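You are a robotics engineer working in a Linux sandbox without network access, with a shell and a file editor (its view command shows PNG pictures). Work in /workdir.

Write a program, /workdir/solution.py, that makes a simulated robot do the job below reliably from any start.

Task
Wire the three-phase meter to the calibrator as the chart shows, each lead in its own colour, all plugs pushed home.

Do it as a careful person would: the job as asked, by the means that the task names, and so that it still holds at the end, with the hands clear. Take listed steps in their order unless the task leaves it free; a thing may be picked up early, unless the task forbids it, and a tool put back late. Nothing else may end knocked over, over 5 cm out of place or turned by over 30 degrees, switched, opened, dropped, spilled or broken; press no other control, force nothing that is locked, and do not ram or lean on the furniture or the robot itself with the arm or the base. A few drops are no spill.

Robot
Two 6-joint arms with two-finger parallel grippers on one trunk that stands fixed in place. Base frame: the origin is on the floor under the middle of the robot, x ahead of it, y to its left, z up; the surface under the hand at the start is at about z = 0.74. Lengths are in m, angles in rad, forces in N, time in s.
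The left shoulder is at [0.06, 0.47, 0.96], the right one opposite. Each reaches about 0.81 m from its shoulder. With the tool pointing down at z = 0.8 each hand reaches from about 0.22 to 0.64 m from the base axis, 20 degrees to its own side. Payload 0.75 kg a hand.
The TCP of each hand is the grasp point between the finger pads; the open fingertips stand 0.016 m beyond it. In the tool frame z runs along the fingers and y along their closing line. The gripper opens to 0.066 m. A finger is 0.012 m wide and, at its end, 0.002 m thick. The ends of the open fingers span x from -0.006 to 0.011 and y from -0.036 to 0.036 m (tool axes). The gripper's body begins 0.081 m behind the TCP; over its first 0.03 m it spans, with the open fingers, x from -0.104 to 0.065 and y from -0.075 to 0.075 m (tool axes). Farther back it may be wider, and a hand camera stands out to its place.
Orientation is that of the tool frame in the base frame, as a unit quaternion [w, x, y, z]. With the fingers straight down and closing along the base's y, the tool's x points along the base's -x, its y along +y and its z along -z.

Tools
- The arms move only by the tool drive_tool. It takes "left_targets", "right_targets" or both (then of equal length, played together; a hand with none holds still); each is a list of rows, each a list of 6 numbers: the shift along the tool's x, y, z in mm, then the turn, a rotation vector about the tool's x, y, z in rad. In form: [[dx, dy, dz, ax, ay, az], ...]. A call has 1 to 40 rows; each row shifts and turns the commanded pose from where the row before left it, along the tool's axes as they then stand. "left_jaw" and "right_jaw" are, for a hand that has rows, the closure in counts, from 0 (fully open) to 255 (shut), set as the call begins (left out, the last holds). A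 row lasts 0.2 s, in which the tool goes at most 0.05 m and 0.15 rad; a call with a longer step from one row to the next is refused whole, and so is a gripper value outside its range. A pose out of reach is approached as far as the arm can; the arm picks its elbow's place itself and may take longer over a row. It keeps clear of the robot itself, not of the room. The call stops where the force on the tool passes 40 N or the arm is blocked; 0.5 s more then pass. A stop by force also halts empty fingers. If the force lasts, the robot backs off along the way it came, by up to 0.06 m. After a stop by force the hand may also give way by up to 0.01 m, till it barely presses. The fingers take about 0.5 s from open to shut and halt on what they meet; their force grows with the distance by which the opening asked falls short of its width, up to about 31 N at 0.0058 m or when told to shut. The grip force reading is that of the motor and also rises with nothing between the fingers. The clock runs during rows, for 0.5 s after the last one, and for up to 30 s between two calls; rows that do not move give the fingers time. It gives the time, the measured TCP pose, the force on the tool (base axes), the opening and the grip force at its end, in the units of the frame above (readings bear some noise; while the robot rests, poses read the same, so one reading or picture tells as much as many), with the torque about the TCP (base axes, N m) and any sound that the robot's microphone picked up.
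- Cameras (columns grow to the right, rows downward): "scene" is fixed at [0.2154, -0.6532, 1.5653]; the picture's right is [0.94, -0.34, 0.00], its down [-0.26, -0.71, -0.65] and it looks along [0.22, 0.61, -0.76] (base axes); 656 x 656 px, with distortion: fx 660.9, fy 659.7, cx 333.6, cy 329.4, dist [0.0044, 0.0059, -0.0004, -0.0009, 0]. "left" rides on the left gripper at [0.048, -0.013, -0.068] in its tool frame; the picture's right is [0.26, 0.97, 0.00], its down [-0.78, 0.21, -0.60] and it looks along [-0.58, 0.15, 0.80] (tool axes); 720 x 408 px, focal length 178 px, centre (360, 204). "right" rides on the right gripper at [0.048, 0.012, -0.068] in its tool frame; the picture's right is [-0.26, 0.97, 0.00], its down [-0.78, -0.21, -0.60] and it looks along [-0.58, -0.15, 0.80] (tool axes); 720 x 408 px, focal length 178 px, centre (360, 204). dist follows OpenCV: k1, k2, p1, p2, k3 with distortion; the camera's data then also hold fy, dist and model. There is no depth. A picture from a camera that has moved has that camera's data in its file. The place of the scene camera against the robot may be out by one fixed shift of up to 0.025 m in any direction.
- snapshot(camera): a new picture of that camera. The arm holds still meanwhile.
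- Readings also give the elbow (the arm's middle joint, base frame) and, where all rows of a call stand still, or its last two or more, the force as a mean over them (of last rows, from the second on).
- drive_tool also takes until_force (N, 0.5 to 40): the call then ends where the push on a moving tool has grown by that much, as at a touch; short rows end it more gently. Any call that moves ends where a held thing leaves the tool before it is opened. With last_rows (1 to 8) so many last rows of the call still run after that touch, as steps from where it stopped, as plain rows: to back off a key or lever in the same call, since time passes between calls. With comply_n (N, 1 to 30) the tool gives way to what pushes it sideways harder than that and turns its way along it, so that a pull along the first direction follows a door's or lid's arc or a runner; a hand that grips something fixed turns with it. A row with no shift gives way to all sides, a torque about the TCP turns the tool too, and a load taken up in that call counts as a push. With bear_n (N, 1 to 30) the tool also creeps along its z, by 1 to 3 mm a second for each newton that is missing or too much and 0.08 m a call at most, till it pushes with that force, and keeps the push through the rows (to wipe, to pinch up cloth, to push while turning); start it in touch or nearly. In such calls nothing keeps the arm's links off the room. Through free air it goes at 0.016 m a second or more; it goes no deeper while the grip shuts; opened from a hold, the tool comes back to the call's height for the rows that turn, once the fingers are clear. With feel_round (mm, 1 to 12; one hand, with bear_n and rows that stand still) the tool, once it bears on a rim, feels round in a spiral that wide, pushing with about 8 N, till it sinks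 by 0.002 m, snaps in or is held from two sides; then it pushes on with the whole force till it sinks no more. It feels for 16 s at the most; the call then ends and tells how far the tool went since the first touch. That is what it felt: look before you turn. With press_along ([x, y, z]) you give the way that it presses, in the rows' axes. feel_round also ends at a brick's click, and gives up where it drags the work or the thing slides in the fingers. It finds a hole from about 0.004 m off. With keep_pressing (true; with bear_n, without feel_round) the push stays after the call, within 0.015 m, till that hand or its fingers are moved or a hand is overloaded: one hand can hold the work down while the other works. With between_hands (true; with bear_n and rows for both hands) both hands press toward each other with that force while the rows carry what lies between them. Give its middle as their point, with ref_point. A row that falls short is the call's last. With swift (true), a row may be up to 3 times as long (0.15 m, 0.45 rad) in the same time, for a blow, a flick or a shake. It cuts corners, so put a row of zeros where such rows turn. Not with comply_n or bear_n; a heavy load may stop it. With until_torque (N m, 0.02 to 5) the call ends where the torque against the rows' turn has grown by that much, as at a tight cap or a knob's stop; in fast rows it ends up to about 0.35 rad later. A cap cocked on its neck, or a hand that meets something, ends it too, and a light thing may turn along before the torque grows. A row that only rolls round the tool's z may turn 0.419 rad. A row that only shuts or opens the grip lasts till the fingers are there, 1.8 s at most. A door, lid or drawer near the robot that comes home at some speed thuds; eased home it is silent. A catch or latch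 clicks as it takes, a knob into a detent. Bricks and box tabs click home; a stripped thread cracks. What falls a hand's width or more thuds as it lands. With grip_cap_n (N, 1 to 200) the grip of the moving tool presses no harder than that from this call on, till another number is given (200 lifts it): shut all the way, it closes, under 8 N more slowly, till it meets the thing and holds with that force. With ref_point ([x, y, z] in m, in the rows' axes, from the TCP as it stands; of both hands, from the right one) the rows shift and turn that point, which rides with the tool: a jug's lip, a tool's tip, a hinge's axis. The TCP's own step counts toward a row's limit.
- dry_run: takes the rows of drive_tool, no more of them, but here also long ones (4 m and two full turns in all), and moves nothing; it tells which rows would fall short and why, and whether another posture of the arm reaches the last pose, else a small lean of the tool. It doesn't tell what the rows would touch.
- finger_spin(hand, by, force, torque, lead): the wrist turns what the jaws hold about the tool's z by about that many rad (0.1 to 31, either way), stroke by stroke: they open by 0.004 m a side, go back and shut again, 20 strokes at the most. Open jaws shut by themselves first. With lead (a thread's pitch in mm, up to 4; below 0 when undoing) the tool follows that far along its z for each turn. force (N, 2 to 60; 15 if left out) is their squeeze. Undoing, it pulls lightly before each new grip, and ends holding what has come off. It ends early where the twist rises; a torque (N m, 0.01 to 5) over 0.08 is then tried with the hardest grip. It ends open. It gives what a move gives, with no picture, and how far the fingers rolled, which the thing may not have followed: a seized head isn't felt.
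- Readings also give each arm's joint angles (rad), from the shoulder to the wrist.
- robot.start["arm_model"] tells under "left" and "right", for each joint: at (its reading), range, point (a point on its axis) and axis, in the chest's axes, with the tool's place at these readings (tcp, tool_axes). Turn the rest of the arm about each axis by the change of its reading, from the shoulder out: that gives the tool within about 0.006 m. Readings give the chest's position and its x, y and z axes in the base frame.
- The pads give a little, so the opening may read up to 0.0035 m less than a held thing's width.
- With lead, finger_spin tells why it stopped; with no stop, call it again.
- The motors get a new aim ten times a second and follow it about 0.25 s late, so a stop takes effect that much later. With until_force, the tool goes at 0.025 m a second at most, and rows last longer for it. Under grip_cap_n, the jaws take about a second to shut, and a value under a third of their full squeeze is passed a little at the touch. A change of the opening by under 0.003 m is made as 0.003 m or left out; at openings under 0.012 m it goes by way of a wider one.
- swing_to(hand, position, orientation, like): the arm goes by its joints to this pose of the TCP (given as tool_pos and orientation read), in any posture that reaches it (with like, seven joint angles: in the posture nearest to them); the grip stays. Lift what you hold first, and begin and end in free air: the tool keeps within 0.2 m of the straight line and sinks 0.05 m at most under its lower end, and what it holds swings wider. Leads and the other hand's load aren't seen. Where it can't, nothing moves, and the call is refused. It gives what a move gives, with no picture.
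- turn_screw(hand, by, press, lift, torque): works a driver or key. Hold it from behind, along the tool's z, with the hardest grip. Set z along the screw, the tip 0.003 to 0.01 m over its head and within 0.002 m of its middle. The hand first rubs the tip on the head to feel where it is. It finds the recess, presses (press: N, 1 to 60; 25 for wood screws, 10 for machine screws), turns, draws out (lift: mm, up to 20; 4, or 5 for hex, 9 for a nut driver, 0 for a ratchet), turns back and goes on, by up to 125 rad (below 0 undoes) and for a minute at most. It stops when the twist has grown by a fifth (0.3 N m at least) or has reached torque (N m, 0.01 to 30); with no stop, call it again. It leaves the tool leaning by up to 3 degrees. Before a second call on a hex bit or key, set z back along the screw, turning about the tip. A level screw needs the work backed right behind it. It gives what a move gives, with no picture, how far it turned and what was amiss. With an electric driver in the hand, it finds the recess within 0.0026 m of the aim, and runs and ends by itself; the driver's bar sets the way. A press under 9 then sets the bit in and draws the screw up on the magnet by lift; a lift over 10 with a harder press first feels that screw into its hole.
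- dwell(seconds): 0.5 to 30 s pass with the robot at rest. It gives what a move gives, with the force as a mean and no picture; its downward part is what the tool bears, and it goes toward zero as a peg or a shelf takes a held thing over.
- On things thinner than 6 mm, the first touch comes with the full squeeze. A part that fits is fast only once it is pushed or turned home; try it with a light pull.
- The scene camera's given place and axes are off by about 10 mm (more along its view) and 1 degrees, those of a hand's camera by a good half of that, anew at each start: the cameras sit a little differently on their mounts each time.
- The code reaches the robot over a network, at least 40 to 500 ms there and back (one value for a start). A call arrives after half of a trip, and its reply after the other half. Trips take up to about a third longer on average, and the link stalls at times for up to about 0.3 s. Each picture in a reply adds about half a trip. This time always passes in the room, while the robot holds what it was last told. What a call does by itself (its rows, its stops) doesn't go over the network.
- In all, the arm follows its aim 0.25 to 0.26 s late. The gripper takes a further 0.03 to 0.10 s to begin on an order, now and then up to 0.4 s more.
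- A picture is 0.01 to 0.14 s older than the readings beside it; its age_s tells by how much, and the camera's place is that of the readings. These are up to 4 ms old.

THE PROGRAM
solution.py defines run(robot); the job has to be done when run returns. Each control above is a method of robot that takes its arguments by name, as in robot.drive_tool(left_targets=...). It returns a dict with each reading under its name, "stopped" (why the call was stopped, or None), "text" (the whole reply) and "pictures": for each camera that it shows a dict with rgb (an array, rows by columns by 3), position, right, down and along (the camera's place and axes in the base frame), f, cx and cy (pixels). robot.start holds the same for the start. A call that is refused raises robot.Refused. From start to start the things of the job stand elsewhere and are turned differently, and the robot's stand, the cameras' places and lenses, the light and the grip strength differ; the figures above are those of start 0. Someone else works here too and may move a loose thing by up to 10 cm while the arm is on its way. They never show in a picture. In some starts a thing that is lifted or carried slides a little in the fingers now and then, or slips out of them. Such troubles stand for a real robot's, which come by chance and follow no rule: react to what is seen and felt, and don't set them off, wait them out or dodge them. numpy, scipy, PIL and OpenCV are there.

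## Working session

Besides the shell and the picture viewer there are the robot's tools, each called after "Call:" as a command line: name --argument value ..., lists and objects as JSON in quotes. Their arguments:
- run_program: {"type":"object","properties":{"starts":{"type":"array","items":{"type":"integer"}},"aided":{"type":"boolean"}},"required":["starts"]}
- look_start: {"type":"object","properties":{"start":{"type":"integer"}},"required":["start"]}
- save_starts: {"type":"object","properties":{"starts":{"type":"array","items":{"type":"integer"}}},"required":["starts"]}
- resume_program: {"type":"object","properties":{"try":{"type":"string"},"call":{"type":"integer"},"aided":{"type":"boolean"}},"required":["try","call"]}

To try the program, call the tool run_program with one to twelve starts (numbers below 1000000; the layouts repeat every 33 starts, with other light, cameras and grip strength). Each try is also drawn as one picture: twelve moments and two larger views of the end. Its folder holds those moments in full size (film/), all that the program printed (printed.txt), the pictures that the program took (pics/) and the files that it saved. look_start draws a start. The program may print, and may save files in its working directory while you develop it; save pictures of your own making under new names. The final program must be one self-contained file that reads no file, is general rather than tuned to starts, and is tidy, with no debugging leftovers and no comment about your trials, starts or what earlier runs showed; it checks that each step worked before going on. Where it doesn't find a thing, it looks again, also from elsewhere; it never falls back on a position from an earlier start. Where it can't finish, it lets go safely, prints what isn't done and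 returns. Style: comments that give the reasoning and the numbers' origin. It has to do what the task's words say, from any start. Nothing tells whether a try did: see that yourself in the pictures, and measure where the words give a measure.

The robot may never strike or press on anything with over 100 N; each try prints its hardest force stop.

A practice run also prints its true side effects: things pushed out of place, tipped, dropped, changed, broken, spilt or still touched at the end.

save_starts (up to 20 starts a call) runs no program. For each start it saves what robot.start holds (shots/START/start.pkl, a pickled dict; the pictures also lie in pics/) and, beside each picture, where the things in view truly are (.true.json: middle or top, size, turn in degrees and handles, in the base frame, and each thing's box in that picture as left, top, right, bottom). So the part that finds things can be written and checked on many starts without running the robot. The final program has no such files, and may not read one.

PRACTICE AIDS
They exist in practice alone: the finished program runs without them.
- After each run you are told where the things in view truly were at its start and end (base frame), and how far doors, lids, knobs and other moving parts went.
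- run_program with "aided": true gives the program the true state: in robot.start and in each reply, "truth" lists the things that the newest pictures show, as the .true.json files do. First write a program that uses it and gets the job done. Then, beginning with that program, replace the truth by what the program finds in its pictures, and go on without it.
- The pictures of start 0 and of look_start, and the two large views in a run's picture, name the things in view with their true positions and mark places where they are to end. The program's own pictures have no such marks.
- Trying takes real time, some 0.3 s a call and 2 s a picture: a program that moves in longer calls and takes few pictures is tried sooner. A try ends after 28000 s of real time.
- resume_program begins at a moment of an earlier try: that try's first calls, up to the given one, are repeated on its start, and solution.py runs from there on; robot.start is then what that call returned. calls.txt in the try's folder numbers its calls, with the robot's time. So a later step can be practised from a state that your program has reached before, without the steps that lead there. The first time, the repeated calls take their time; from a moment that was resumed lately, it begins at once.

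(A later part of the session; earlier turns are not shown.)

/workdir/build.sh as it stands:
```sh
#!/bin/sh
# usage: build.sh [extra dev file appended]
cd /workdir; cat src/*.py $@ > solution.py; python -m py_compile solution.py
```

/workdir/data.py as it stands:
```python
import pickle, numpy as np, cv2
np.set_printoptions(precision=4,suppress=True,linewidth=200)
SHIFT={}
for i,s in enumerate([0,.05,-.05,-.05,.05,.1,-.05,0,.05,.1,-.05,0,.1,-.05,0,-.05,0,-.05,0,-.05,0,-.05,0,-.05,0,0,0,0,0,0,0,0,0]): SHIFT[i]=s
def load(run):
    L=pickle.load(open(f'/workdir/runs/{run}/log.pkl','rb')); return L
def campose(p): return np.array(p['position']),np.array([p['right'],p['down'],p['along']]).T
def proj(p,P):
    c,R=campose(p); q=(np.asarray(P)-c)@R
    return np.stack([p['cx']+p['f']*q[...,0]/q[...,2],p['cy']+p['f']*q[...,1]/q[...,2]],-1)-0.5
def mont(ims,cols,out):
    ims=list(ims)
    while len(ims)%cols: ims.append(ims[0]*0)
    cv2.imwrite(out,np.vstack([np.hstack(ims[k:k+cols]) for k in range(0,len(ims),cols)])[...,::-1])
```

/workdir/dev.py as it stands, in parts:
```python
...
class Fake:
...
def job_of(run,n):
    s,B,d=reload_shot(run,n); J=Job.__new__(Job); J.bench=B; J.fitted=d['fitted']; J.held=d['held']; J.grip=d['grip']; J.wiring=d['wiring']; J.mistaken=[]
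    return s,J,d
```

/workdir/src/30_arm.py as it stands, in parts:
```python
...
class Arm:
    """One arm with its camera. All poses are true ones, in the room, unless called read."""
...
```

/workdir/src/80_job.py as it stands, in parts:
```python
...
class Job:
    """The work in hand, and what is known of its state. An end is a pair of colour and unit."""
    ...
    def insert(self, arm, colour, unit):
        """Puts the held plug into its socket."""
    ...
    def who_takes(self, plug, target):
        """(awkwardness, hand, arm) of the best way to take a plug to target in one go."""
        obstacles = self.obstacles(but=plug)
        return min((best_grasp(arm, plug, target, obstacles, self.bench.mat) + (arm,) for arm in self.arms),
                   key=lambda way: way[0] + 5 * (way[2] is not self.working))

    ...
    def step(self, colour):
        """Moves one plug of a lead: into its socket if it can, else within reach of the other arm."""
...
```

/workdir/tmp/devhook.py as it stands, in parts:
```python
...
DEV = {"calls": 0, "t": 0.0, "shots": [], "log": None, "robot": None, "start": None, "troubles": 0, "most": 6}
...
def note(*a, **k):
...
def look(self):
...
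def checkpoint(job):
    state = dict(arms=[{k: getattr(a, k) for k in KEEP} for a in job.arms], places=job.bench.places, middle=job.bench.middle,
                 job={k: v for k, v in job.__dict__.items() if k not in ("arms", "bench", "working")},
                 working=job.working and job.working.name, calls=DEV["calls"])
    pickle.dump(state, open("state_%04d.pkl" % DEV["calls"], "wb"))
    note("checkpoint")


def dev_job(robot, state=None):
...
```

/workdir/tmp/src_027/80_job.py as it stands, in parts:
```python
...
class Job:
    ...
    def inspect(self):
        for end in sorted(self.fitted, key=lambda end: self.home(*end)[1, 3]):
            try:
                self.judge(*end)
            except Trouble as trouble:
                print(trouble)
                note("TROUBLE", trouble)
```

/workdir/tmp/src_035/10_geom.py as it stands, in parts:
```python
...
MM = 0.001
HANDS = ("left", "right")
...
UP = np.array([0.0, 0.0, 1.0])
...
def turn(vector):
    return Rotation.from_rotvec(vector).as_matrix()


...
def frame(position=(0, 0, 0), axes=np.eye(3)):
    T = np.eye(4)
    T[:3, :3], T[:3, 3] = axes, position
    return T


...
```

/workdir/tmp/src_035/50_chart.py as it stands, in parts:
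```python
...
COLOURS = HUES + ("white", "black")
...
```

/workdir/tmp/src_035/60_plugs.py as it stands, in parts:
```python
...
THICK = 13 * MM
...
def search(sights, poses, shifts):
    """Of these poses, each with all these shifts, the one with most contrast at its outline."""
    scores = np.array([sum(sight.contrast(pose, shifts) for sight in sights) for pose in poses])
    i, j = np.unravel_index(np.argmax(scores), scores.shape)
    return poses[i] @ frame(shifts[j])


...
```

View /workdir/tmp/a.png

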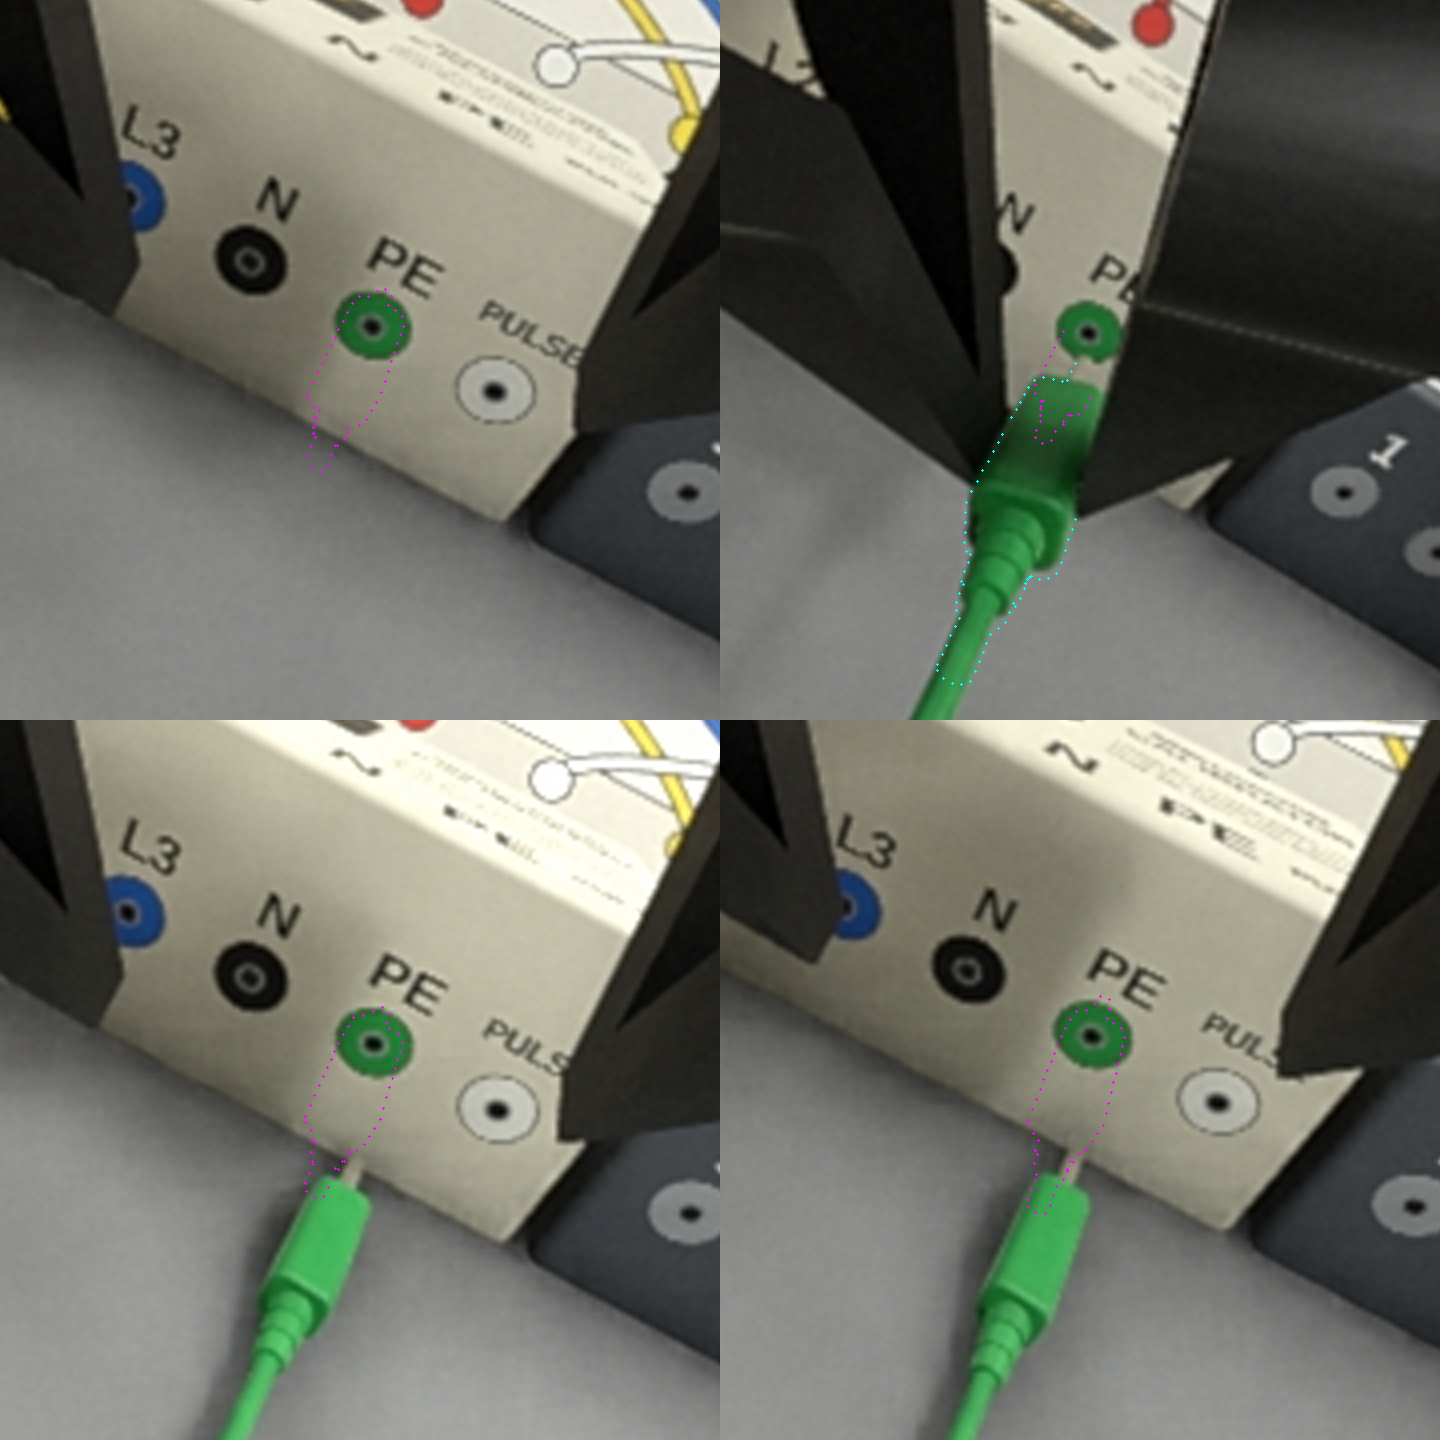

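```bash
cd /workdir && cat > tmp/ent.py <<'EOF'
import glob,re,numpy as np
rows=[]
def P(l):
    m=re.search(r'<([^>]*)>',l); return np.array([float(v) for v in m.group(1).replace('|',' ').split()])
def F(l):
    m=re.findall(r'\[([^\]]*)\]',l); return np.array([float(v) for v in m[0].split()])
for f in sorted(glob.glob('/workdir/runs/0[23]*/note.txt')):
    if int(f.split('/')[3][:3])<27: continue
    cur=None; step=None; inh=None
    for l in open(f):
        w=l.split()
        if len(w)<3: continue
        if w[2]=='step': step=(w[3],w[4],w[-2])
        if w[2:4]==['in','hand'] and w[4]!='2': inh=P(l)
        if w[2]=='glide': cur=dict(run=f.split('/')[3],n=w[0],step=step,glide=P(l),gf=F(l),push=[],inh=inh); rows.append(cur)
        if w[2]=='enter' and cur: cur['enter']=P(l); cur['ef']=F(l)
        if w[2]=='push' and cur is not None: cur['push'].append((int(w[3]),P(l),F(l),w[-1]=='True'))
        if w[2]=='checkpoint': cur=None
np.set_printoptions(precision=1,suppress=True,linewidth=200)
rows=[r for r in rows if 'enter' in r]
print(len(rows))
ok=[r for r in rows if r['push'] and r['push'][-1][3]]
print('ok',len(ok))
print('enter x pct',np.percentile([r['enter'][0] for r in ok],[0,1,5,25,50,75,100]))
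print('push8 x pct',np.percentile([r['push'][0][1][0] for r in ok],[0,1,5,25,50,75,100]))
print('push8 off pct',np.percentile([np.hypot(*r['push'][0][1][1:3]) for r in ok],[0,50,75,95,99,100]))
print('levels',np.unique([r['push'][-1][0] for r in ok],return_counts=True))
for r in rows:
    good=r['push'] and r['push'][-1][3]
    if not good or r['enter'][0]<-11 or r['push'][0][1][0]<-6 or r['push'][-1][0]>20:
        print(r['run'],r['n'],r['step'],'OK' if good else 'BAD','roll',r['glide'][3],'gl',r['glide'][1:3],'ent',r['enter'][:3],'df %.1f'%(r['ef']-r['gf'])[0],' | '.join(str(p[1][:3]) for p in r['push'][:3]),len(r['push']))
EOF
python tmp/ent.py
```

```text
372
ok 342
enter x pct [-13.6 -13.1 -12.2 -10.9 -10.1  -8.7  -6.2]
push8 x pct [-10.8  -9.7  -7.1  -4.4  -3.4  -2.7   2.4]
push8 off pct [0.1 1.6 2.1 3.2 4.5 7.9]
levels (array([ 8, 11, 14, 17, 20, 23, 29]), array([ 23,  91, 167,  50,   8,   2,   1]))
027_start2 373 ('blue', '1', 'right') OK roll -5.9 gl [0.5 0.1] ent [-11.1   0.5  -0.6] df -5.6 [-3.6  0.8 -1. ] | [ 0.5  0.3 -0.9] 2
027_start4 395 ('white', '0', 'right') OK roll 12.1 gl [-0.4 -0.4] ent [-11.1   0.5  -0.9] df -6.2 [-5.5  1.4 -1.3] | [-4.8  1.7 -1.4] | [-4.2  1.5 -1.4] 4
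027_start4 454 ('black', '1', 'right') OK roll 0.0 gl [-0.9  0.9] ent [-11.3   0.9   0.5] df -5.4 [-0.   1.  -0.2] 1
027_start7 229 ('green', '1', 'right') OK roll -6.1 gl [-0.1 -0.4] ent [-11.4   0.1  -1.1] df -7.4 [-5.9  1.1 -1.9] | [-5.2  1.  -1.7] | [ 1.1  0.7 -0.5] 3
027_start7 287 ('red', '0', 'left') OK roll 0.1 gl [ 0.4 -0.5] ent [-11.2   0.2  -0.6] df -6.4 [-4.   0.1 -1.2] | [-1.8  0.1 -1.2] | [ 0.3  0.2 -1. ] 3
027_start7 317 ('red', '1', 'right') OK roll -0.1 gl [ 0.7 -1. ] ent [-11.2   0.8  -1.5] df -4.9 [-5.5  1.2 -2.3] | [-4.6  1.5 -2.3] | [ 2.   1.4 -0.4] 3
027_start7 433 ('white', '0', 'right') OK roll 5.9 gl [-0.  -0.4] ent [-11.1   0.2  -1.1] df -2.3 [-3.1  0.3 -2. ] | [ 1.5  0.1 -1.4] 2
027_start7 461 ('white', '1', 'right') OK roll 0.1 gl [0.3 0.1] ent [-11.2   0.7  -0.1] df -5.9 [-3.6  1.3 -1.4] | [ 0.6  0.9 -1.1] 2
027_start7 489 ('black', '1', 'right') OK roll -0.0 gl [-1.7  0.4] ent [-11.2   1.2  -1.1] df -4.6 [-4.   1.8 -2.1] | [-3.   1.4 -2. ] | [ 1.2  1.7 -1. ] 3
027_start7 522 ('black', '0', 'right') OK roll 12.2 gl [-1.4 -0.4] ent [-11.5   0.7  -0.2] df -7.1 [-5.2  1.4 -1.4] | [-4.8  1.6 -1.4] | [ 0.7  1.1 -0.6] 3
027_start9 374 ('blue', '1', 'right') OK roll -0.1 gl [-0.6 -1. ] ent [-11.    0.3  -3.2] df -5.7 [-6.5  0.2 -4.2] | [-5.5 -0.1 -4.1] | [ 3.2 -0.2 -0.9] 3
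027_start9 403 ('white', '0', 'right') OK roll 24.0 gl [0.4 0.8] ent [-12.    0.4  -0.6] df -6.8 [-6.1  1.5 -1.6] | [-5.4  1.4 -1.7] | [-3.9  1.1 -1.2] 4
028_start11 145 ('yellow', '0', 'left') OK roll 0.0 gl [ 0.6 -0.4] ent [-11.5  -0.3   0.4] df -5.9 [-5.  -0.1 -0. ] | [-4.5 -0.1  0.1] | [-3.2  0.2 -0.1] 4
028_start11 420 ('blue', '1', 'right') OK roll 0.2 gl [-0.8 -0.4] ent [-11.9   0.6  -2.8] df -5.3 [-6.1  0.9 -3.1] | [-5.2  1.2 -2.5] | [ 1.7  0.8 -0.6] 3
028_start12 201 ('green', '0', 'left') OK roll 0.2 gl [0.  0.5] ent [-12.4  -0.1  -1.2] df -6.6 [-7.  -0.5 -0.7] | [-6.5 -0.6 -0.6] | [-6.  -0.4 -0.4] 4
028_start12 266 ('red', '1', 'left') OK roll -17.9 gl [ 0.2 -0.2] ent [-11.5  -0.4  -0.6] df -3.6 [-3.7 -0.3 -0.9] | [-3.3  0.  -0.9] | [ 0.5  0.2 -0.9] 3
028_start12 395 ('blue', '1', 'right') OK roll -0.0 gl [-0.4 -0.8] ent [-11.1   0.3  -2.2] df -3.2 [-1.7  0.2 -2.9] | [ 2.7  0.  -2.3] 2
028_start6 294 ('red', '1', 'right') OK roll -0.0 gl [ 1.1 -0. ] ent [-12.3  -0.   -0.4] df -7.8 [-6.9  0.1 -0.8] | [-6.4  0.1 -0.8] | [-5.9  0.2 -0.2] 4
028_start6 386 ('blue', '1', 'right') OK roll -0.0 gl [-0.3 -0.4] ent [-11.3   0.1  -0.1] df -5.1 [-3.8  0.4 -0.6] | [-2.   0.3 -0.6] | [ 0.7 -0.   0.4] 3
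028_start6 417 ('white', '0', 'right') OK roll -0.1 gl [-0.7  0.3] ent [-12.   -0.4  -2.1] df -5.0 [-7.2  0.3 -2.3] | [-6.5 -0.3 -2.1] | [-5.9 -0.1 -1.5] 5
028_start6 482 ('black', '1', 'right') OK roll 0.4 gl [-0.5 -0.9] ent [-12.3   0.1   0.2] df -5.1 [-4.2  0.4 -0.4] | [-0.9  0.3 -0. ] 2
028_start8 111 ('yellow', '1', 'right') OK roll 0.3 gl [-0.5  0.1] ent [-11.1   0.6  -1.9] df -5.0 [-5.2  0.3 -2.2] | [-4.1  0.4 -2.1] | [ 2.4  0.4 -0.3] 3
028_start8 204 ('green', '0', 'left') OK roll -6.2 gl [-0.  -0.3] ent [-12.5  -0.   -1.9] df -6.7 [-8.  -1.  -1.6] | [-7.5 -0.9 -1.5] | [-7.  -1.1 -1.4] 5
028_start8 426 ('white', '0', 'right') OK roll 11.9 gl [-0.2 -1. ] ent [-11.2   0.5  -1.3] df -3.9 [-6.   0.8 -1.7] | [-5.4  0.7 -1.6] | [ 2.  -0.3  0.9] 3
028_start8 457 ('white', '1', 'right') OK roll -0.1 gl [ 0.2 -0.3] ent [-12.7   0.1  -1. ] df -7.7 [-7.1  0.5 -1.6] | [-6.6  0.4 -1.3] | [-4.   0.1 -0.6] 4
028_start8 489 ('black', '1', 'right') OK roll -0.1 gl [-0.  -0.2] ent [-9.4 -0.2  0.7] df -4.2 [-7.2  1.1  0.1] | [-6.2  1.1  0.4] | [-0.5  0.7  1.8] 3
029_start10 91 ('yellow', '0', 'right') BAD roll 24.0 gl [ 0.2 -0.8] ent [-15.8   2.6  -3.1] df -12.0  0
029_start10 100 ('yellow', '0', 'right') OK roll 24.0 gl [-0.8  0. ] ent [-12.9   1.8  -2.5] df -4.2 [-9.5  3.8 -5.7] | [-8.9  3.5 -5.5] | [-1.8  1.8 -1.7] 4
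029_start10 318 ('red', '0', 'left') OK roll 0.1 gl [ 0.3 -0.6] ent [-11.3  -0.6  -3.8] df -2.7 [-5.8 -1.2 -3.8] | [-5.5 -1.3 -3.6] | [-4.8 -1.5 -3.4] 5
029_start10 507 ('white', '1', 'right') OK roll -0.1 gl [-1.6  0.1] ent [-11.8   0.3  -2.3] df -5.3 [-6.9  0.6 -3.1] | [-6.2  0.5 -2.8] | [-2.   0.4 -1.2] 4
029_start10 539 ('black', '1', 'right') OK roll 0.3 gl [-0.2 -0.4] ent [-11.5   0.2   0.1] df -5.2 [-4.7  0.7 -0.5] | [-4.2  1.  -0.6] | [0.7 0.9 0.3] 3
029_start10 570 ('black', '0', 'right') OK roll 6.1 gl [-0.2 -0.5] ent [-12.7   0.4  -1.5] df -8.4 [-8.4  1.1 -2.2] | [-7.7  1.1 -1.8] | [0.1 0.3 0.1] 3
029_start1005 117 ('yellow', '1', 'right') OK roll 0.3 gl [ 0.  -0.5] ent [-11.3   0.2   0.2] df -5.8 [-3.9  0.2 -1.2] | [ 0.3  0.3 -0.4] 2
029_start1005 210 ('green', '1', 'right') OK roll -6.0 gl [ 0.3 -0.3] ent [-11.7  -0.4  -1.5] df -6.5 [-5.8 -0.  -2.9] | [-4.7  0.1 -2.6] | [ 1.4  0.  -0.4] 3
029_start1005 302 ('red', '1', 'right') OK roll 0.1 gl [ 0.5 -1.1] ent [-11.2   0.8  -1.3] df -4.7 [-5.3  1.5 -2.4] | [-4.6  1.4 -2.7] | [ 2.   1.3 -1. ] 3
029_start1005 487 ('black', '1', 'right') OK roll 0.2 gl [-0.8 -0.4] ent [-11.5   0.7  -0.9] df -6.8 [-5.8  1.4 -1.7] | [-5.3  1.7 -1.6] | [ 0.3  1.6 -0.3] 3
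029_start1005 518 ('black', '0', 'right') OK roll 5.9 gl [ 0.1 -0.8] ent [-12.1   1.   -0.6] df -7.3 [-7.   1.7 -1.7] | [-6.7  1.8 -1.6] | [0.  1.4 0.1] 3
029_start108 418 ('white', '0', 'right') OK roll 23.8 gl [-0.8 -0.1] ent [-8.9  0.9 -0.3] df -4.9 [-6.1  1.7 -2.4] | [-5.3  1.5 -2.3] | [ 2.3  0.3 -0.5] 3
029_start108 449 ('white', '1', 'right') OK roll -0.0 gl [ 0.5 -1.3] ent [-11.3   0.4   0. ] df -7.0 [-3.9  0.5 -1.3] | [-3.2  0.2 -1. ] | [1.2 0.1 0.2] 3
029_start108 480 ('black', '1', 'right') OK roll 12.1 gl [0.4 0.2] ent [-11.8  -0.4  -0. ] df -4.2 [-4.8  0.5 -0.8] | [-4.1  0.9 -0.6] | [1.2 0.5 0.8] 3
029_start15 116 ('yellow', '1', 'right') BAD roll -0.0 gl [-0.5 -0. ] ent [-17.1   0.4  -2.1] df -14.0  0
029_start15 125 ('yellow', '1', 'right') OK roll 0.1 gl [ 0.  -0.2] ent [-12.5   0.7  -0.4] df -7.5 [-7.8  1.4 -2.2] | [-6.7  1.3 -2.2] | [-2.4  1.1 -0.1] 4
029_start15 189 ('green', '0', 'left') BAD roll -24.0 gl [ 0.2 -0.9] ent [-13.9  -2.   -0.3] df -10.5  0
029_start15 443 ('white', '0', 'right') BAD roll -0.0 gl [-0.6  0.2] ent [-15.    0.8  -2.9] df -7.5  0
029_start15 452 ('white', '0', 'right') BAD roll 0.0 gl [-1.3 -0. ] ent [-15.    1.   -2.4] df -8.4  0
029_start15 461 ('white', '0', 'right') BAD roll -0.1 gl [-0.4  2.4] ent [-18.5   3.4  -0.2] df -13.3  0
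029_start15 470 ('white', '0', 'right') BAD roll -0.3 gl [ 0.1 -2.6] ent [-14.7   1.5  -4.5] df -10.9  0
029_start15 509 ('white', '1', 'right') BAD roll -0.0 gl [-0.6 -0. ] ent [-13.9   0.9   0.7] df -7.9  0
029_start15 518 ('white', '1', 'right') OK roll -0.3 gl [-0.8  0. ] ent [-11.1   1.1  -0. ] df -8.9 [-7.8  1.8 -2.7] | [-6.8  1.7 -2.1] | [1.3 1.7 0.6] 3
029_start15 549 ('white', '0', 'right') BAD roll 0.1 gl [-1.1 -0.2] ent [-14.8   1.6  -0.6] df -10.8  0
029_start15 558 ('white', '0', 'right') BAD roll 0.2 gl [0.2 0.2] ent [-14.5   2.1  -0.5] df -11.2  0
029_start15 567 ('white', '0', 'right') BAD roll -0.1 gl [0.9 3.4] ent [-14.4   0.9  -0.3] df -7.2  0
029_start15 576 ('white', '0', 'right') BAD roll -0.1 gl [-1.  -3.8] ent [-19.2   2.4  -7.2] df -14.3  0
029_start15 643 ('black', '1', 'right') OK roll -0.2 gl [-0.3 -0.8] ent [-13.6   1.1  -0.8] df -8.6 [-10.2   1.9  -2.6] | [-9.6  2.6 -2.4] | [0.  1.9 1.5] 3
029_start15 674 ('black', '0', 'right') BAD roll 6.1 gl [ 0.6 -0.7] ent [-19.9   3.2  -4.4] df -13.3  0
029_start15 683 ('black', '0', 'right') BAD roll 5.8 gl [-0.2 -0.3] ent [-16.4   1.4  -3.1] df -9.4  0
029_start15 692 ('black', '0', 'right') BAD roll 5.9 gl [0.5 1.6] ent [-19.9   4.7   0. ] df -12.8  0
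029_start15 701 ('black', '0', 'right') BAD roll 6.0 gl [-0.  -3.3] ent [-16.5   1.2  -3.3] df -11.9  0
029_start2022 478 ('black', '1', 'right') OK roll 11.9 gl [-0.8 -0.5] ent [-11.5  -0.3  -0.3] df -5.8 [-4.2  0.5 -1.4] | [-3.8  0.5 -1.1] | [1.4 0.5 0.4] 3
029_start2022 535 ('black', '0', 'left') OK roll -0.0 gl [ 0.3 -0. ] ent [-11.7   0.3  -0.2] df -6.0 [-4.3  0.5 -0.9] | [-2.4  0.3 -0.8] | [ 0.1  0.2 -0.7] 3
029_start215 177 ('green', '0', 'left') OK roll -23.9 gl [-0.6 -0.9] ent [-9.  -0.5 -0.4] df -4.9 [-6.1 -0.7 -1.4] | [-5.6 -0.7 -1.1] | [-5.  -0.4 -0.9] 5
029_start215 302 ('red', '1', 'right') OK roll 0.0 gl [-0.6 -0.5] ent [-9.3  0.4  0.6] df -3.5 [-7.1  1.  -0. ] | [-6.7  1.   0.2] | [-5.6  0.9  0.3] 4
029_start215 364 ('blue', '0', 'left') OK roll -5.8 gl [ 0.3 -0.6] ent [-11.2  -0.   -0.4] df -6.0 [-3.8 -0.1 -1.1] | [-2.8  0.3 -1.2] | [ 0.3  0.4 -0.7] 3
029_start215 396 ('blue', '1', 'right') OK roll -5.9 gl [-0.6 -0.8] ent [-11.6   1.1  -0.9] df -4.9 [-4.9  1.  -1.3] | [-4.3  0.9 -1.3] | [-3.4  0.6 -0.7] 4
029_start331 359 ('blue', '0', 'left') OK roll 0.2 gl [-0.1 -0.5] ent [-11.3  -0.4  -0.9] df -4.7 [-4.4 -0.8 -1.3] | [-3.9 -1.  -1.3] | [-3.7 -0.9 -1.3] 4
029_start331 542 ('black', '0', 'left') OK roll 0.1 gl [-1.1 -0.1] ent [-11.5  -0.5  -0.6] df -5.1 [-4.7 -0.9 -0.5] | [-4.2 -0.8 -0.4] | [-0.4 -0.5 -0.2] 3
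029_start34 510 ('black', '1', 'right') OK roll 0.0 gl [-0.  -0.4] ent [-11.4  -0.   -1.5] df -5.8 [-4.  -0.  -1.4] | [ 0.2 -0.3 -1.3] 2
029_start38 485 ('black', '1', 'right') OK roll 11.8 gl [0.6 0.6] ent [-12.    0.3  -1.3] df -3.8 [-4.2  0.7 -2.1] | [-3.8  0.9 -2.2] | [ 0.8  0.7 -1.2] 3
029_start467 255 ('green', '1', 'right') OK roll -0.1 gl [0.4 0.2] ent [-11.7  -0.1  -2.8] df -7.0 [-6.8  0.6 -2.9] | [-5.9  0.4 -2.5] | [ 1.8  0.4 -0.2] 3
029_start467 287 ('red', '1', 'left') OK roll -23.9 gl [0.2 0.1] ent [-11.2  -0.1  -1.2] df -3.7 [-3.7 -0.6 -2. ] | [-3.2 -0.6 -2. ] | [-2.7 -0.6 -2.2] 4
029_start467 415 ('blue', '1', 'right') OK roll -0.2 gl [-0.6  0.2] ent [-11.4   0.4  -2.5] df -5.9 [-5.9  1.1 -2.9] | [-4.7  0.8 -2.4] | [ 1.3  0.8 -0.5] 3
029_start467 564 ('black', '0', 'left') OK roll -0.1 gl [1.1 0. ] ent [-11.5  -0.1  -0. ] df -5.7 [-4.2 -0.3 -0.8] | [-2.8 -0.2 -0.8] | [-0.3  0.2 -0.6] 3
029_start73 206 ('green', '0', 'left') OK roll -17.6 gl [ 0.8 -0.5] ent [-12.   -1.5  -2.1] df -6.9 [-8.  -2.  -2.3] | [-7.7 -1.8 -2.2] | [-7.4 -1.9 -2. ] 6
029_start73 420 ('blue', '1', 'right') OK roll -0.1 gl [ 0.6 -0.3] ent [-11.5   0.3  -2.5] df -4.6 [-7.1  0.9 -3.7] | [-6.7  1.  -3. ] | [-3.1  1.  -1.4] 4
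030_start10 488 ('white', '1', 'right') OK roll 0.1 gl [ 0.4 -0.3] ent [-11.6  -0.3  -1.2] df -3.8 [-5.4  0.3 -2.7] | [-4.6  0.4 -2.1] | [1.6 0.2 0.3] 3
030_start10 553 ('black', '0', 'right') OK roll 6.1 gl [-1.2  0.4] ent [-11.4   0.2  -0.4] df -6.2 [-4.7  0.3 -1.5] | [-4.2  0.3 -1.5] | [ 0.5  0.  -0.1] 3
030_start15 91 ('yellow', '0', 'right') BAD roll 24.0 gl [-0.6 -0.4] ent [-13.6   0.7   0.6] df -8.5  0
030_start15 101 ('yellow', '0', 'right') OK roll 23.9 gl [0.2 0.2] ent [-13.1   2.    0.1] df -10.5 [-10.8   5.   -6.1] | [-10.    5.1  -5.9] | [-8.3  4.9 -5.3] 4
030_start15 135 ('yellow', '1', 'right') BAD roll 0.2 gl [-0.  -0.9] ent [-16.6   0.9  -2. ] df -14.5  0
030_start15 145 ('yellow', '1', 'right') OK roll 0.1 gl [-1.3  0.1] ent [-11.8   0.3  -0.4] df -7.2 [-6.2  0.7 -1.5] | [-5.2  0.9 -1.2] | [1.7 0.7 0.5] 3
030_start15 245 ('green', '1', 'right') OK roll -6.0 gl [ 0.1 -0.5] ent [-10.1  -1.6  -0.1] df -3.7 [-7.6 -1.1 -2. ] | [-6.1 -1.  -2. ] | [-4.  -1.1 -1.3] 4
030_start15 343 ('red', '1', 'right') BAD roll 0.1 gl [ 0.8 -1.4] ent [-15.8   1.4  -0.9] df -12.2  0
030_start15 484 ('white', '0', 'right') OK roll 0.1 gl [-0.9  0.3] ent [-13.    0.8  -0.2] df -8.1 [-8.9  1.7 -1.2] | [-8.4  1.9 -1.2] | [-0.   1.7  1.4] 3
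030_start15 517 ('white', '1', 'right') OK roll 0.0 gl [-0.7 -0.5] ent [-12.4   0.6  -0.4] df -7.7 [-8.   1.2 -2.4] | [-7.1  1.3 -1.8] | [1.8 1.1 1. ] 3
030_start15 550 ('black', '1', 'right') BAD roll 0.1 gl [ 0.3 -0. ] ent [-17.8   2.   -1. ] df -14.9  0
030_start15 560 ('black', '1', 'right') BAD roll -0.0 gl [-0.8 -0. ] ent [-14.9   1.8  -0.8] df -13.5  0
030_start15 570 ('black', '1', 'right') BAD roll 0.0 gl [0.1 3.1] ent [-14.8   1.4  -0.5] df -9.4  0
030_start15 580 ('black', '1', 'right') BAD roll -0.3 gl [-0.4 -2.6] ent [-17.8   2.9  -4.2] df -14.1  0
030_start15 658 ('black', '0', 'right') BAD roll 0.4 gl [ 0.  -0.8] ent [-19.3   4.   -3. ] df -11.6  0
030_start15 668 ('black', '0', 'right') BAD roll -0.0 gl [ 0.9 -0.2] ent [-19.5   5.6  -3. ] df -10.8  0
030_start15 678 ('black', '0', 'right') BAD roll -0.2 gl [0.4 2.9] ent [-18.4   2.6  -1.4] df -11.8  0
030_start15 688 ('black', '0', 'right') BAD roll 0.4 gl [ 2.4 -3.3] ent [-17.5   1.5  -5.8] df -14.4  0
030_start15 727 ('black', '0', 'right') OK roll 0.1 gl [-0.4 -1.5] ent [-11.6  -0.4  -3.1] df -4.5 [-6.1  0.9 -3.2] | [-5.4  1.  -3.2] | [ 1.4  0.6 -1.3] 3
030_start331 474 ('white', '0', 'right') OK roll 11.7 gl [ 0.1 -1.4] ent [-12.2   0.1  -0.3] df -9.5 [-6.8  0.6 -1. ] | [-6.2  0.5 -0.8] | [-3.7 -0.1  0.1] 4
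030_start467 412 ('blue', '1', 'right') OK roll -0.1 gl [ 0.5 -1. ] ent [-11.3  -0.1  -2.8] df -4.1 [-5.1  0.7 -3. ] | [-4.6  0.8 -2.8] | [ 1.9  0.4 -1.3] 3
033_start108 121 ('yellow', '1', 'right') OK roll -0.1 gl [ 0.6 -1.2] ent [-11.1   0.1   0.1] df -5.1 [-3.8  0.1 -0.6] | [-2.7 -0.2 -0.1] | [ 2.  -0.4  0.9] 3
033_start108 214 ('green', '0', 'left') OK roll 0.1 gl [-0.3 -0.9] ent [-11.1  -0.8  -0.6] df -7.7 [-4.6 -0.3 -0.7] | [-3.8 -0.4 -0.5] | [-3.3 -0.2 -0.4] 4
033_start108 433 ('white', '0', 'right') OK roll 23.9 gl [-0.8 -0.9] ent [-12.3   1.1  -0.7] df -9.8 [-9.8  3.5 -5.9] | [-9.2  2.7 -5.4] | [-8.1  3.1 -5.4] 4
033_start108 496 ('black', '1', 'right') BAD roll 11.8 gl [-0.1 -0.3] ent [-17.3   0.5  -0.2] df -10.7  0
033_start108 505 ('black', '1', 'right') OK roll 12.2 gl [ 0.2 -0.1] ent [-12.1   0.5  -0.2] df -7.9 [-7.1  1.3 -0.9] | [-6.3  1.2 -0.7] | [1.  0.6 1.1] 3
033_start15 93 ('yellow', '0', 'right') OK roll 23.9 gl [-0.9  0.2] ent [-12.8   1.5  -0.4] df -8.6 [-7.7  3.1 -1.7] | [-7.   3.  -1.9] | [1.  1.3 1.1] 3
033_start15 188 ('green', '0', 'left') OK roll -24.1 gl [-0.5 -0.1] ent [-12.   -1.   -0.9] df -6.2 [-6.3 -1.1 -1. ] | [-5.8 -1.2 -0.8] | [-5.2 -0.8 -0.7] 6
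033_start15 499 ('black', '1', 'right') OK roll -0.1 gl [ 1. -0.] ent [-12.4   0.8   0.3] df -9.6 [-7.6  1.5 -0.9] | [-6.9  2.  -0.7] | [-0.5  1.8  0.4] 3
033_start34 214 ('green', '0', 'left') OK roll -6.0 gl [-0. -0.] ent [-13.5  -0.8   1.8] df -11.7 [-2.  -0.5 -0.5] | [ 1.8 -0.4 -0.6] 2
033_start34 458 ('white', '1', 'right') OK roll -0.0 gl [-0.2 -0.6] ent [-11.3  -0.3  -0.3] df -5.5 [-3.2  0.  -1.3] | [ 0.5 -0.3 -1.2] 2
036_start137 175 ('yellow', '0', 'left') BAD roll 5.6 gl [-0.4  0.4] ent [-14.8  -0.5  -2.7] df -10.3  0
036_start137 184 ('yellow', '0', 'left') OK roll 5.9 gl [ 0.7 -0.8] ent [-13.5   0.2  -2.3] df -6.6 [-9.8 -0.5 -2.5] | [-9.4 -0.5 -2.3] | [-8.8 -0.5 -2.3] 8
038_start1234 230 ('green', '0', 'left') BAD roll -23.9 gl [-0.5 -0.3] ent [-11.5  -0.6  -0.5] df -6.1 [-8.5 -2.3 -3.7] | [-7.7 -2.6 -4.4] | [-6.8 -2.5 -4.9] 8
```

```bash
cd /workdir && sed -n '225,245p' runs/038_start1234/calls.txt | cut -c1-300; ls runs/038_start1234/film; cat tmp/exp.py | head -80
```

```text
225 435.9 s snapshot
226 438.4 s drive_tool
227 439.9 s drive_tool
228 441.2 s drive_tool
229 442.5 s drive_tool
230 443.8 s drive_tool
231 446.2 s drive_tool
232 449.8 s drive_tool
233 453.3 s drive_tool
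234 456.8 s drive_tool
235 460.3 s drive_tool
236 463.8 s drive_tool
237 467.3 s drive_tool
238 470.8 s drive_tool
239 474.2 s drive_tool
240 476.6 s drive_tool
241 478.1 s drive_tool
242 480.4 s drive_tool
243 482.4 s drive_tool
244 482.8 s snapshot
245 484.8 s drive_tool
00_0s.png
01_27s.png
02_46s.png
03_73s.png
04_102s.png
05_144s.png
06_189s.png
07_224s.png
08_281s.png
09_346s.png
10_407s.png
11_488s.png


def raw(arm, home, grip, tag, rows, **k):
    r = arm.robot.drive_tool(**{arm.name + "_targets": rows}, **k)
    arm.take(r)
    note(tag, inverse(home) @ arm.pose() @ grip, arm.force, r[arm.name + "_wrist_torque"], r["stopped"], r[arm.name + "_gripper_force"])
    return r


def true_x(arm, colour):
    t = arm.robot.snapshot(camera=arm.name).get("truth") or []
    note("truth", [(x["centre"], x["yaw"], x["tilt"]) for x in t if x["name"] == colour + " plug" and x["centre"][2] > 0.77])


def push_bear(job, arm, colour, unit, grip, hand, home):
    along = (arm.pose()[:3, :3].T @ home[:3, 0]).tolist()
    for n in (12, 16, 20, 24, 28, 30):
        raw(arm, home, grip, "bear %d" % n, [[0] * 6] * 20, bear_n=n, press_along=along)
        true_x(arm, colour)


def resumed(robot, path):
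    job = dev_job(robot, path)
    return (job, job.working) + job.held


def rows_to(arm, aims):
    poses = [arm.aim] + [arm.chain.forward(q) for q in aims]
    steps = [inverse(a) @ b for a, b in zip(poses, poses[1:])]
    arm.aim, arm.q_aim = poses[-1], aims[-1]
    return [np.r_[T[:3, 3] / MM, turn_of(T[:3, :3])].tolist() for T in steps]



KJ = np.array([77., 230, 230, 55, 90, 30])


def m_wig(roll=0.0, twist=0.0, tmax=8.6, levels=(8, 12, 15, 18, 21, 24, 27, 30), sign=1):
    def go(arm, home, grip, hand):
        way, side = home[:3, 0], -arm.side * home[:3, 1]
        hand = frame(-3 * MM * way) @ hand
        pivot = frame(apply(home, [FRONT + 3 * MM, 0, 0]), home[:3, :3])
        q = arm.joints_for(hand)[0]
        J = arm.chain.forward(q, True)[1]
        sway = [arm.joints_for(pivot @ frame(axes=turn([roll * np.sin(a), twist * np.sin(a), twist * np.cos(a)])) @ inverse(pivot) @ hand)[0] - q
                for a in np.arange(8) * np.pi / 2] if roll or twist else []
        fix, trace = np.zeros(3), []
        for n in levels:
            lateral = max((abs(J[:3, 0] @ way) * n - tmax) / abs(J[:3, 0] @ side), 0)
            want = sign * (n * way + lateral * side)
            aim = q - arm.sag + J[:3].T @ (want + fix) / KJ
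            aims = list(np.linspace(arm.q_aim, aim, 3 if sign > 0 else 5)[1:]) + [aim + d for d in sway] + [aim] * 2
            r = arm.robot.drive_tool(**{arm.name + "_targets": rows_to(arm, aims)})
            arm.take(r)
            trace.append("%d:%.0f/%.0f/%.0f@%.1f,%.1f,%.1f" % (n, *-arm.force, *(inverse(home) @ arm.pose() @ grip)[:3, 3] * 1000))
            if r["stopped"] or "snap" in r["text"] or (hand - arm.pose())[:3, 3] @ way > 12 * MM:
                break
            fix += 0.3 * (want + arm.force)
        note("wig", roll, twist, *trace, r["stopped"])
        return r
    return go


def trials(methods, job, arm, colour, unit, grip, hand, home):
    way = home[:3, 0]
    for method in methods:
        true_x(arm, colour)
        r = method(arm, home, grip, hand)
        note("==>", "SNAP" if "snap" in r["text"] else "no")
        true_x(arm, colour)
        if r["stopped"]:
            arm.aim, arm.q_aim = arm.read, arm.q
        if method is methods[-1]:
            return
        arm.press(hand, 0 * way, 6)
        m_wig(roll=0.1, sign=-1)(arm, home, grip, hand)
        arm.move(frame(-50 * MM * way) @ hand, learn=False)
        grip = job.check_grip(arm, colour, grip)
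        hand = best_hold(arm, grip, home, job.obstacles())[1]
        for distance in (42, 36, 30, 25, 20):
```

```bash
cd /workdir && cp -r src tmp/src_038 && cat > tmp/run7.py <<'EOF'


def run(robot):
    job = dev_job(robot, "/workdir/runs/038_start1234/state_0192.pkl")
    DEV["most"] = 0
    old_push, old_press = Job.push, Arm.press

    def push(self, arm, colour, unit, hand, friction):
        self.extra = colour, unit, hand, friction
        checkpoint(self)

        def press(arm, *a):
            old_press(arm, *a)
            arm.look()
        Arm.press = press
        return old_push(self, arm, colour, unit, hand, friction)

    Job.push = push
    try:
        job.step("green")
    except Exception:
        note(traceback.format_exc())
        print(traceback.format_exc()[-200:])
EOF
./build.sh tmp/devhook.py tmp/run7.py
```

```text
(no output)
```

Call:
resume_program --try "038_start1234" --call 192 --aided true

```text
start 1234: the program ran to its end; ended at 477 s after 55 calls; force stops 0; side effects: none; picture: runs/039_start1234/film.png
truly, at the start (base frame, m): red lead middle [0.434, 0.191, 0.751]; red plug middle [0.559, 0.205, 0.754], turned -90.0 degrees; red plug middle [0.559, 0.177, 0.754], turned -90.0 degrees; yellow lead middle [0.434, -0.375, 0.751]; yellow plug middle [0.559, -0.361, 0.754], turned -90.0 degrees; yellow plug middle [0.559, -0.389, 0.754], turned -90.0 degrees; blue lead middle [0.434, 0.247, 0.751]; blue plug middle [0.559, 0.261, 0.754], turned -90.0 degrees; blue plug middle [0.559, 0.233, 0.754], turned -90.0 degrees; black lead middle [0.434, -0.487, 0.751]; black plug middle [0.559, -0.473, 0.754], turned -90.0 degrees; black plug middle [0.559, -0.501, 0.754], turned -90.0 degrees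; green lead middle [0.434, 0.135, 0.751]; green plug middle [0.559, 0.149, 0.754], turned -90.0 degrees; green plug middle [0.559, 0.121, 0.754], turned -90.0 degrees; white lead middle [0.434, -0.431, 0.751]
truly, at the end (base frame, m): red lead middle [0.434, 0.191, 0.751]; yellow lead middle [0.415, -0.1, 0.767]; yellow plug middle [0.514, -0.241, 0.784], turned -90.0 degrees; blue lead middle [0.434, 0.247, 0.751]; black lead middle [0.434, -0.487, 0.751]; black plug middle [0.56, -0.473, 0.754], turned -90.0 degrees; black plug middle [0.56, -0.501, 0.754], turned -90.0 degrees; green lead middle [0.358, -0.049, 0.758]; green plug middle [0.514, -0.063, 0.784], turned -90.0 degrees; green plug middle [0.422, -0.101, 0.755], turned -98.0 degrees; white lead middle [0.434, -0.431, 0.751]; white plug middle [0.56, -0.417, 0.754], turned -90.0 degrees; white plug middle [0.56, -0.445, 0.754], turned -90.0 degrees; grey kit board middle [0.481, -0.12, 0.751], turned -90.0 degrees; calibrator middle [0.576, -0.015, 0.792], turned -90.0 degrees; three-phase meter middle [0.576, -0.225, 0.784], turned -90.0 degrees
```

```bash
cd /workdir && cut -c1-200 runs/039_start1234/note.txt | grep -v wary | tail -40
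```

```text
194 378s see green 0.9821 <549.4 150.0 750.7 | 0.2 -0.1 21.1>
196 381s locate 0.9757 <549.6 150.0 751.1 | -0.3 -1.3 21.1> 0.9668 <550.0 149.8 750.1 | -8.8 -0.1 20.5>
199 390s see green 0.9825 <414.9 -90.2 750.6 | 2.2 -1.1 -48.0>
201 392s locate 0.9523 <414.8 -90.2 750.9 | 1.3 0.0 -47.8> 0.9645 <414.4 -90.1 752.2 | 10.1 -0.4 -47.0>
201 392s found green <549.6 150.0 751.1 | -0.3 -1.3 21.1> <414.8 -90.2 750.9 | 1.3 0.0 -47.8>
201 392s step green 0 <549.6 150.0 751.1 | -0.3 -1.3 21.1> [0.1, 16.23, 8.22, 4.46] left True
204 403s track 0 [3 4 5] [-0.75 -0.14 -0.   -1.42] [0.14 0.14 0.02]
204 403s ring green 0 0.8908
207 409s locate 0.9458 <549.8 150.0 750.7 | -0.9 -0.2 21.1> 0.9744 <550.1 149.8 749.7 | -7.4 0.2 20.6>
207 409s close green <549.8 150.0 750.7 | -0.9 -0.2 21.1> <0.1 -0.1 -0.4 | -0.4 1.2 0.0> 0.9241
207 409s cost 15.62
211 418s down [ 0.6  -0.47 -0.08] [-3.4  2.7  1.8] tilt/roll [-21.5 -12. ]
212 420s shut 0.0119 <0.5 0.0 15.3 | -0.0 -157.9 -0.0>
225 436s   truth held [ 6.45 -1.45  2.76] -90 90 believed [-89.97   0.29]
225 436s in hand green <2.0 -0.1 -0.0 | 0.0 0.0 -0.3> 0.7966 0.7414 0.0119
230 445s glide <-19.5 -2.2 0.8 | -24.2 -0.4 -0.1> [-1.7  1.2  0.9] tilt/roll [-20.03 -24.01]
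231 447s enter <-10.6 -0.5 -0.8 | -24.1 0.2 -0.2> [-5.71  1.16 -1.32]
231 447s checkpoint
233 451s   truth held [ 5.06 -2.15  3.85] -90 93 believed [-90.15  -0.26]
233 451s push 8 <-4.5 -0.8 -0.9 | -24.4 0.3 -0.1> [-8.66  0.08 -2.21] False
235 455s   truth held [ 3.78 -2.86  4.22] -90 93 believed [-89.94  -0.44]
235 455s push 11 <-3.5 -1.0 -1.0 | -24.4 0.4 0.1> [-16.07   4.55   1.37] False
237 459s   truth held [ 4.43 -1.85  4.31] -90 93 believed [-89.93  -0.22]
237 459s push 14 <-3.0 -1.1 -1.1 | -24.4 0.3 0.1> [-17.4    3.32   0.78] False
239 463s   truth held [ 3.06 -2.68  3.5 ] -91 92 believed [-89.9    0.11]
239 463s push 17 <-0.7 -0.0 -0.7 | -24.8 -0.1 -0.0> [-15.31  -1.86  -2.1 ] False
240 467s TEXT ['heard: snap']
241 467s   truth held [ 3.24 -2.93  3.6 ] -90 90 believed [-89.56   0.17]
241 467s push 20 <4.2 0.0 0.4 | -25.1 -0.3 0.4> [-14.85  -1.08  -3.69] True
243 470s   truth held [ 3.73 -2.31  3.08] -90 90 believed [-89.49   0.2 ]
247 476s track 0 [2 3 5] [ 0.59 -0.03 -0.    4.38] [0.13 0.05 0.16]
247 476s ring green 0 0.3856
247 476s examine green 0 <2.3 0.1 0.0 | -20.1 -1.4 0.4> 0.7544 empty False
247 476s judged green 0 True -0.002301
```

```bash
cd /workdir && grep -l "clearly seen" runs/*/printed.txt; cat runs/03[35]*/printed.txt runs/029*/printed.txt | sed -E 's/[-0-9.]+/N/g' | sort | uniq -c | sort -rn | head -30
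cat > tmp/o2.py <<'EOF'
import sys; sys.path.insert(0,'/workdir')
from dev import *
import inspect
print(inspect.getsource(job_of))
EOF
grep -n "def job_of" -A22 dev.py
```

```text
runs/035_start1234/printed.txt
     31 the right arm was stopped: stopped in row N (right hand): the force on the tool passed its limit at N N (the readings are from after the stop); the commanded pose is now the measured one
     26 all twelve plugs are home
     14 the left arm was stopped: stopped in row N (left hand): the force on the tool passed its limit at N N (the readings are from after the stop); the commanded pose is now the measured one
     11 the green socket of the meter isn't clearly seen; feeling for it
     10 a red plug isn't to be found
      6 the black socket of the calibrator isn't clearly seen; feeling for it
      5 the white socket of the calibrator isn't clearly seen; feeling for it
      4 the fingers shut to N mm on the green plug
      4 the fingers met something beside the yellow plug
      4 the fingers met something beside the blue plug
      4 no hand can take the yellow plug where it lies
      3 the yellow plug isn't in its socket of the calibrator
      2 the white plug's pin doesn't find its socket
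      2 the red plug sits too badly in the fingers
      2 the left arm was stopped: stopped in row N (left hand): the held thing left the tool; the commanded pose is now the measured one
      2 the fingers shut to N mm on the white plug
      2 the fingers met something beside the green plug
      2 the blue plug sits too badly in the fingers
      1 the yellow plug's pin doesn't find its socket
      1 the white socket of the meter isn't clearly seen; feeling for it
      1 the right arm was stopped: stopped in row N (right hand): the arm was blocked (hand on something outside); the commanded pose is now the measured one
      1 the red socket of the calibrator isn't clearly seen; feeling for it
      1 the fingers met something beside the red plug
      1 the black plug's pin doesn't find its socket
      1 not done: the yellow lead's plug isn't home in the calibrator
      1 not done: the white lead's plug isn't home in the meter
      1 not done: the white lead's plug isn't home in the calibrator
      1 not done: the red lead's plug isn't home in the meter
      1 not done: the red lead's plug isn't home in the calibrator
      1 not done: the green lead's plug isn't home in the meter
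81:def job_of(run,n):
82-    s,B,d=reload_shot(run,n); J=Job.__new__(Job); J.bench=B; J.fitted=d['fitted']; J.held=d['held']; J.grip=d['grip']; J.wiring=d['wiring']; J.mistaken=[]
83-    return s,J,d
```

```bash
cd /workdir && cat > tmp/o2.py <<'EOF'
import sys; sys.path.insert(0,'/workdir')
from dev import *
run='038_start1234'
s,J,d=job_of(run,248)
st=pickle.load(open(f'runs/{run}/state_0192.pkl','rb')); start=pickle.load(open(f'runs/{run}/start.pkl','rb'))
J.arms=[Arm(Fake(start),h) for h in HANDS]
for a,k in zip(J.arms,st['arms']): a.__dict__.update(k)
J.working=J.arms[0]; J.loose={c:[] for c in COLOURS}; J.fitted={e:v for e,v in J.fitted.items() if e[0]!='green'}
B=J.bench; px=B.places[0][0]
print('reach map: rows x (mm before panel), cols y')
for yaw in (0,30,90,150,180):
  print('yaw',yaw)
  for back in (10,20,30,40,50,70):
    row=[]
    for y in (-.3,-.2,-.12,-.09,-.06,-.03,0,.03,.06):
        plug=frame((px-back*MM,y,B.mat+THICK/2),turn(np.radians(yaw)*UP))
        if back<30*np.cos(np.radians(yaw))-1 or back<-27*np.cos(np.radians(yaw)): row.append('   -  '); continue
        c,h,a=J.who_takes(plug,None)
        row.append('%5.0f%s'%(c,a.name[0]))
    print(back,' '.join(row))
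EOF
OMP_NUM_THREADS=1 python tmp/o2.py
```

```text
reach map: rows x (mm before panel), cols y
yaw 0
10    -      -      -      -      -      -      -      -      -  
20    -      -      -      -      -      -      -      -      -  
30     3r     2r     0r     0r     0r     0r     4r     1l     9l
40     3r     2r     0r     0r     0r     0r     5l     1l     5l
50     5r     2r     0r     0r     0r     4l     2l     0l     0l
70     5r     2r     0r     0r     0r     4l     0l     0l     0l
yaw 30
10    -      -      -      -      -      -      -      -      -  
20    -      -      -      -      -      -      -      -      -  
30     5r     9r     1r     0r     0r     0r     0r     4l   infl
40     5r     6r     2r     0r     0r     0r     0r     4l     6l
50     7r     4r     3r     0r     0r     0r     0r     4l     5l
70     7r     3r     3r     2r     0r     0r     4l     2l     0l
yaw 90
10   infl   infl   infl   infl   infl   infl   infl   infl   infl
20    33r   infl    28r    31r    24r   infl   infl   infl   infl
30    13r    11r    11r     9r     8r     7r     5r   infl   infl
40     2r     6r     2r     2r     4r     7r     5r    26r   infl
50     0r     6r     0r     0r     4r     4r     4r    26r    13l
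70     0r     3r     0r     0r     4r     4r     4r     4r    10l
yaw 150
10    -      -      -      -      -      -      -      -      -  
20    -      -      -      -      -      -      -      -      -  
30   infl   infl   infl   infl   infl   infl   infl   infl   infl
40    16r   infl   infl   infl   infl   infl   infl   infl   infl
50    13r   infl   infl   infl   infl   infl   infl   infl   infl
70    11r    11r    12r    14r    16r    16r    16r    19r   infl
yaw 180
10    -      -      -      -      -      -      -      -      -  
20    -      -      -      -      -      -      -      -      -  
30   infl   infl   infl   infl   infl   infl   infl   infl   infl
40   infl   infl   infl   infl   infl   infl   infl   infl   infl
50   infl   infl   infl   infl   infl   infl   infl   infl   infl
70   infl   infl   infl   infl   infl   infl   infl   infl   infl
```

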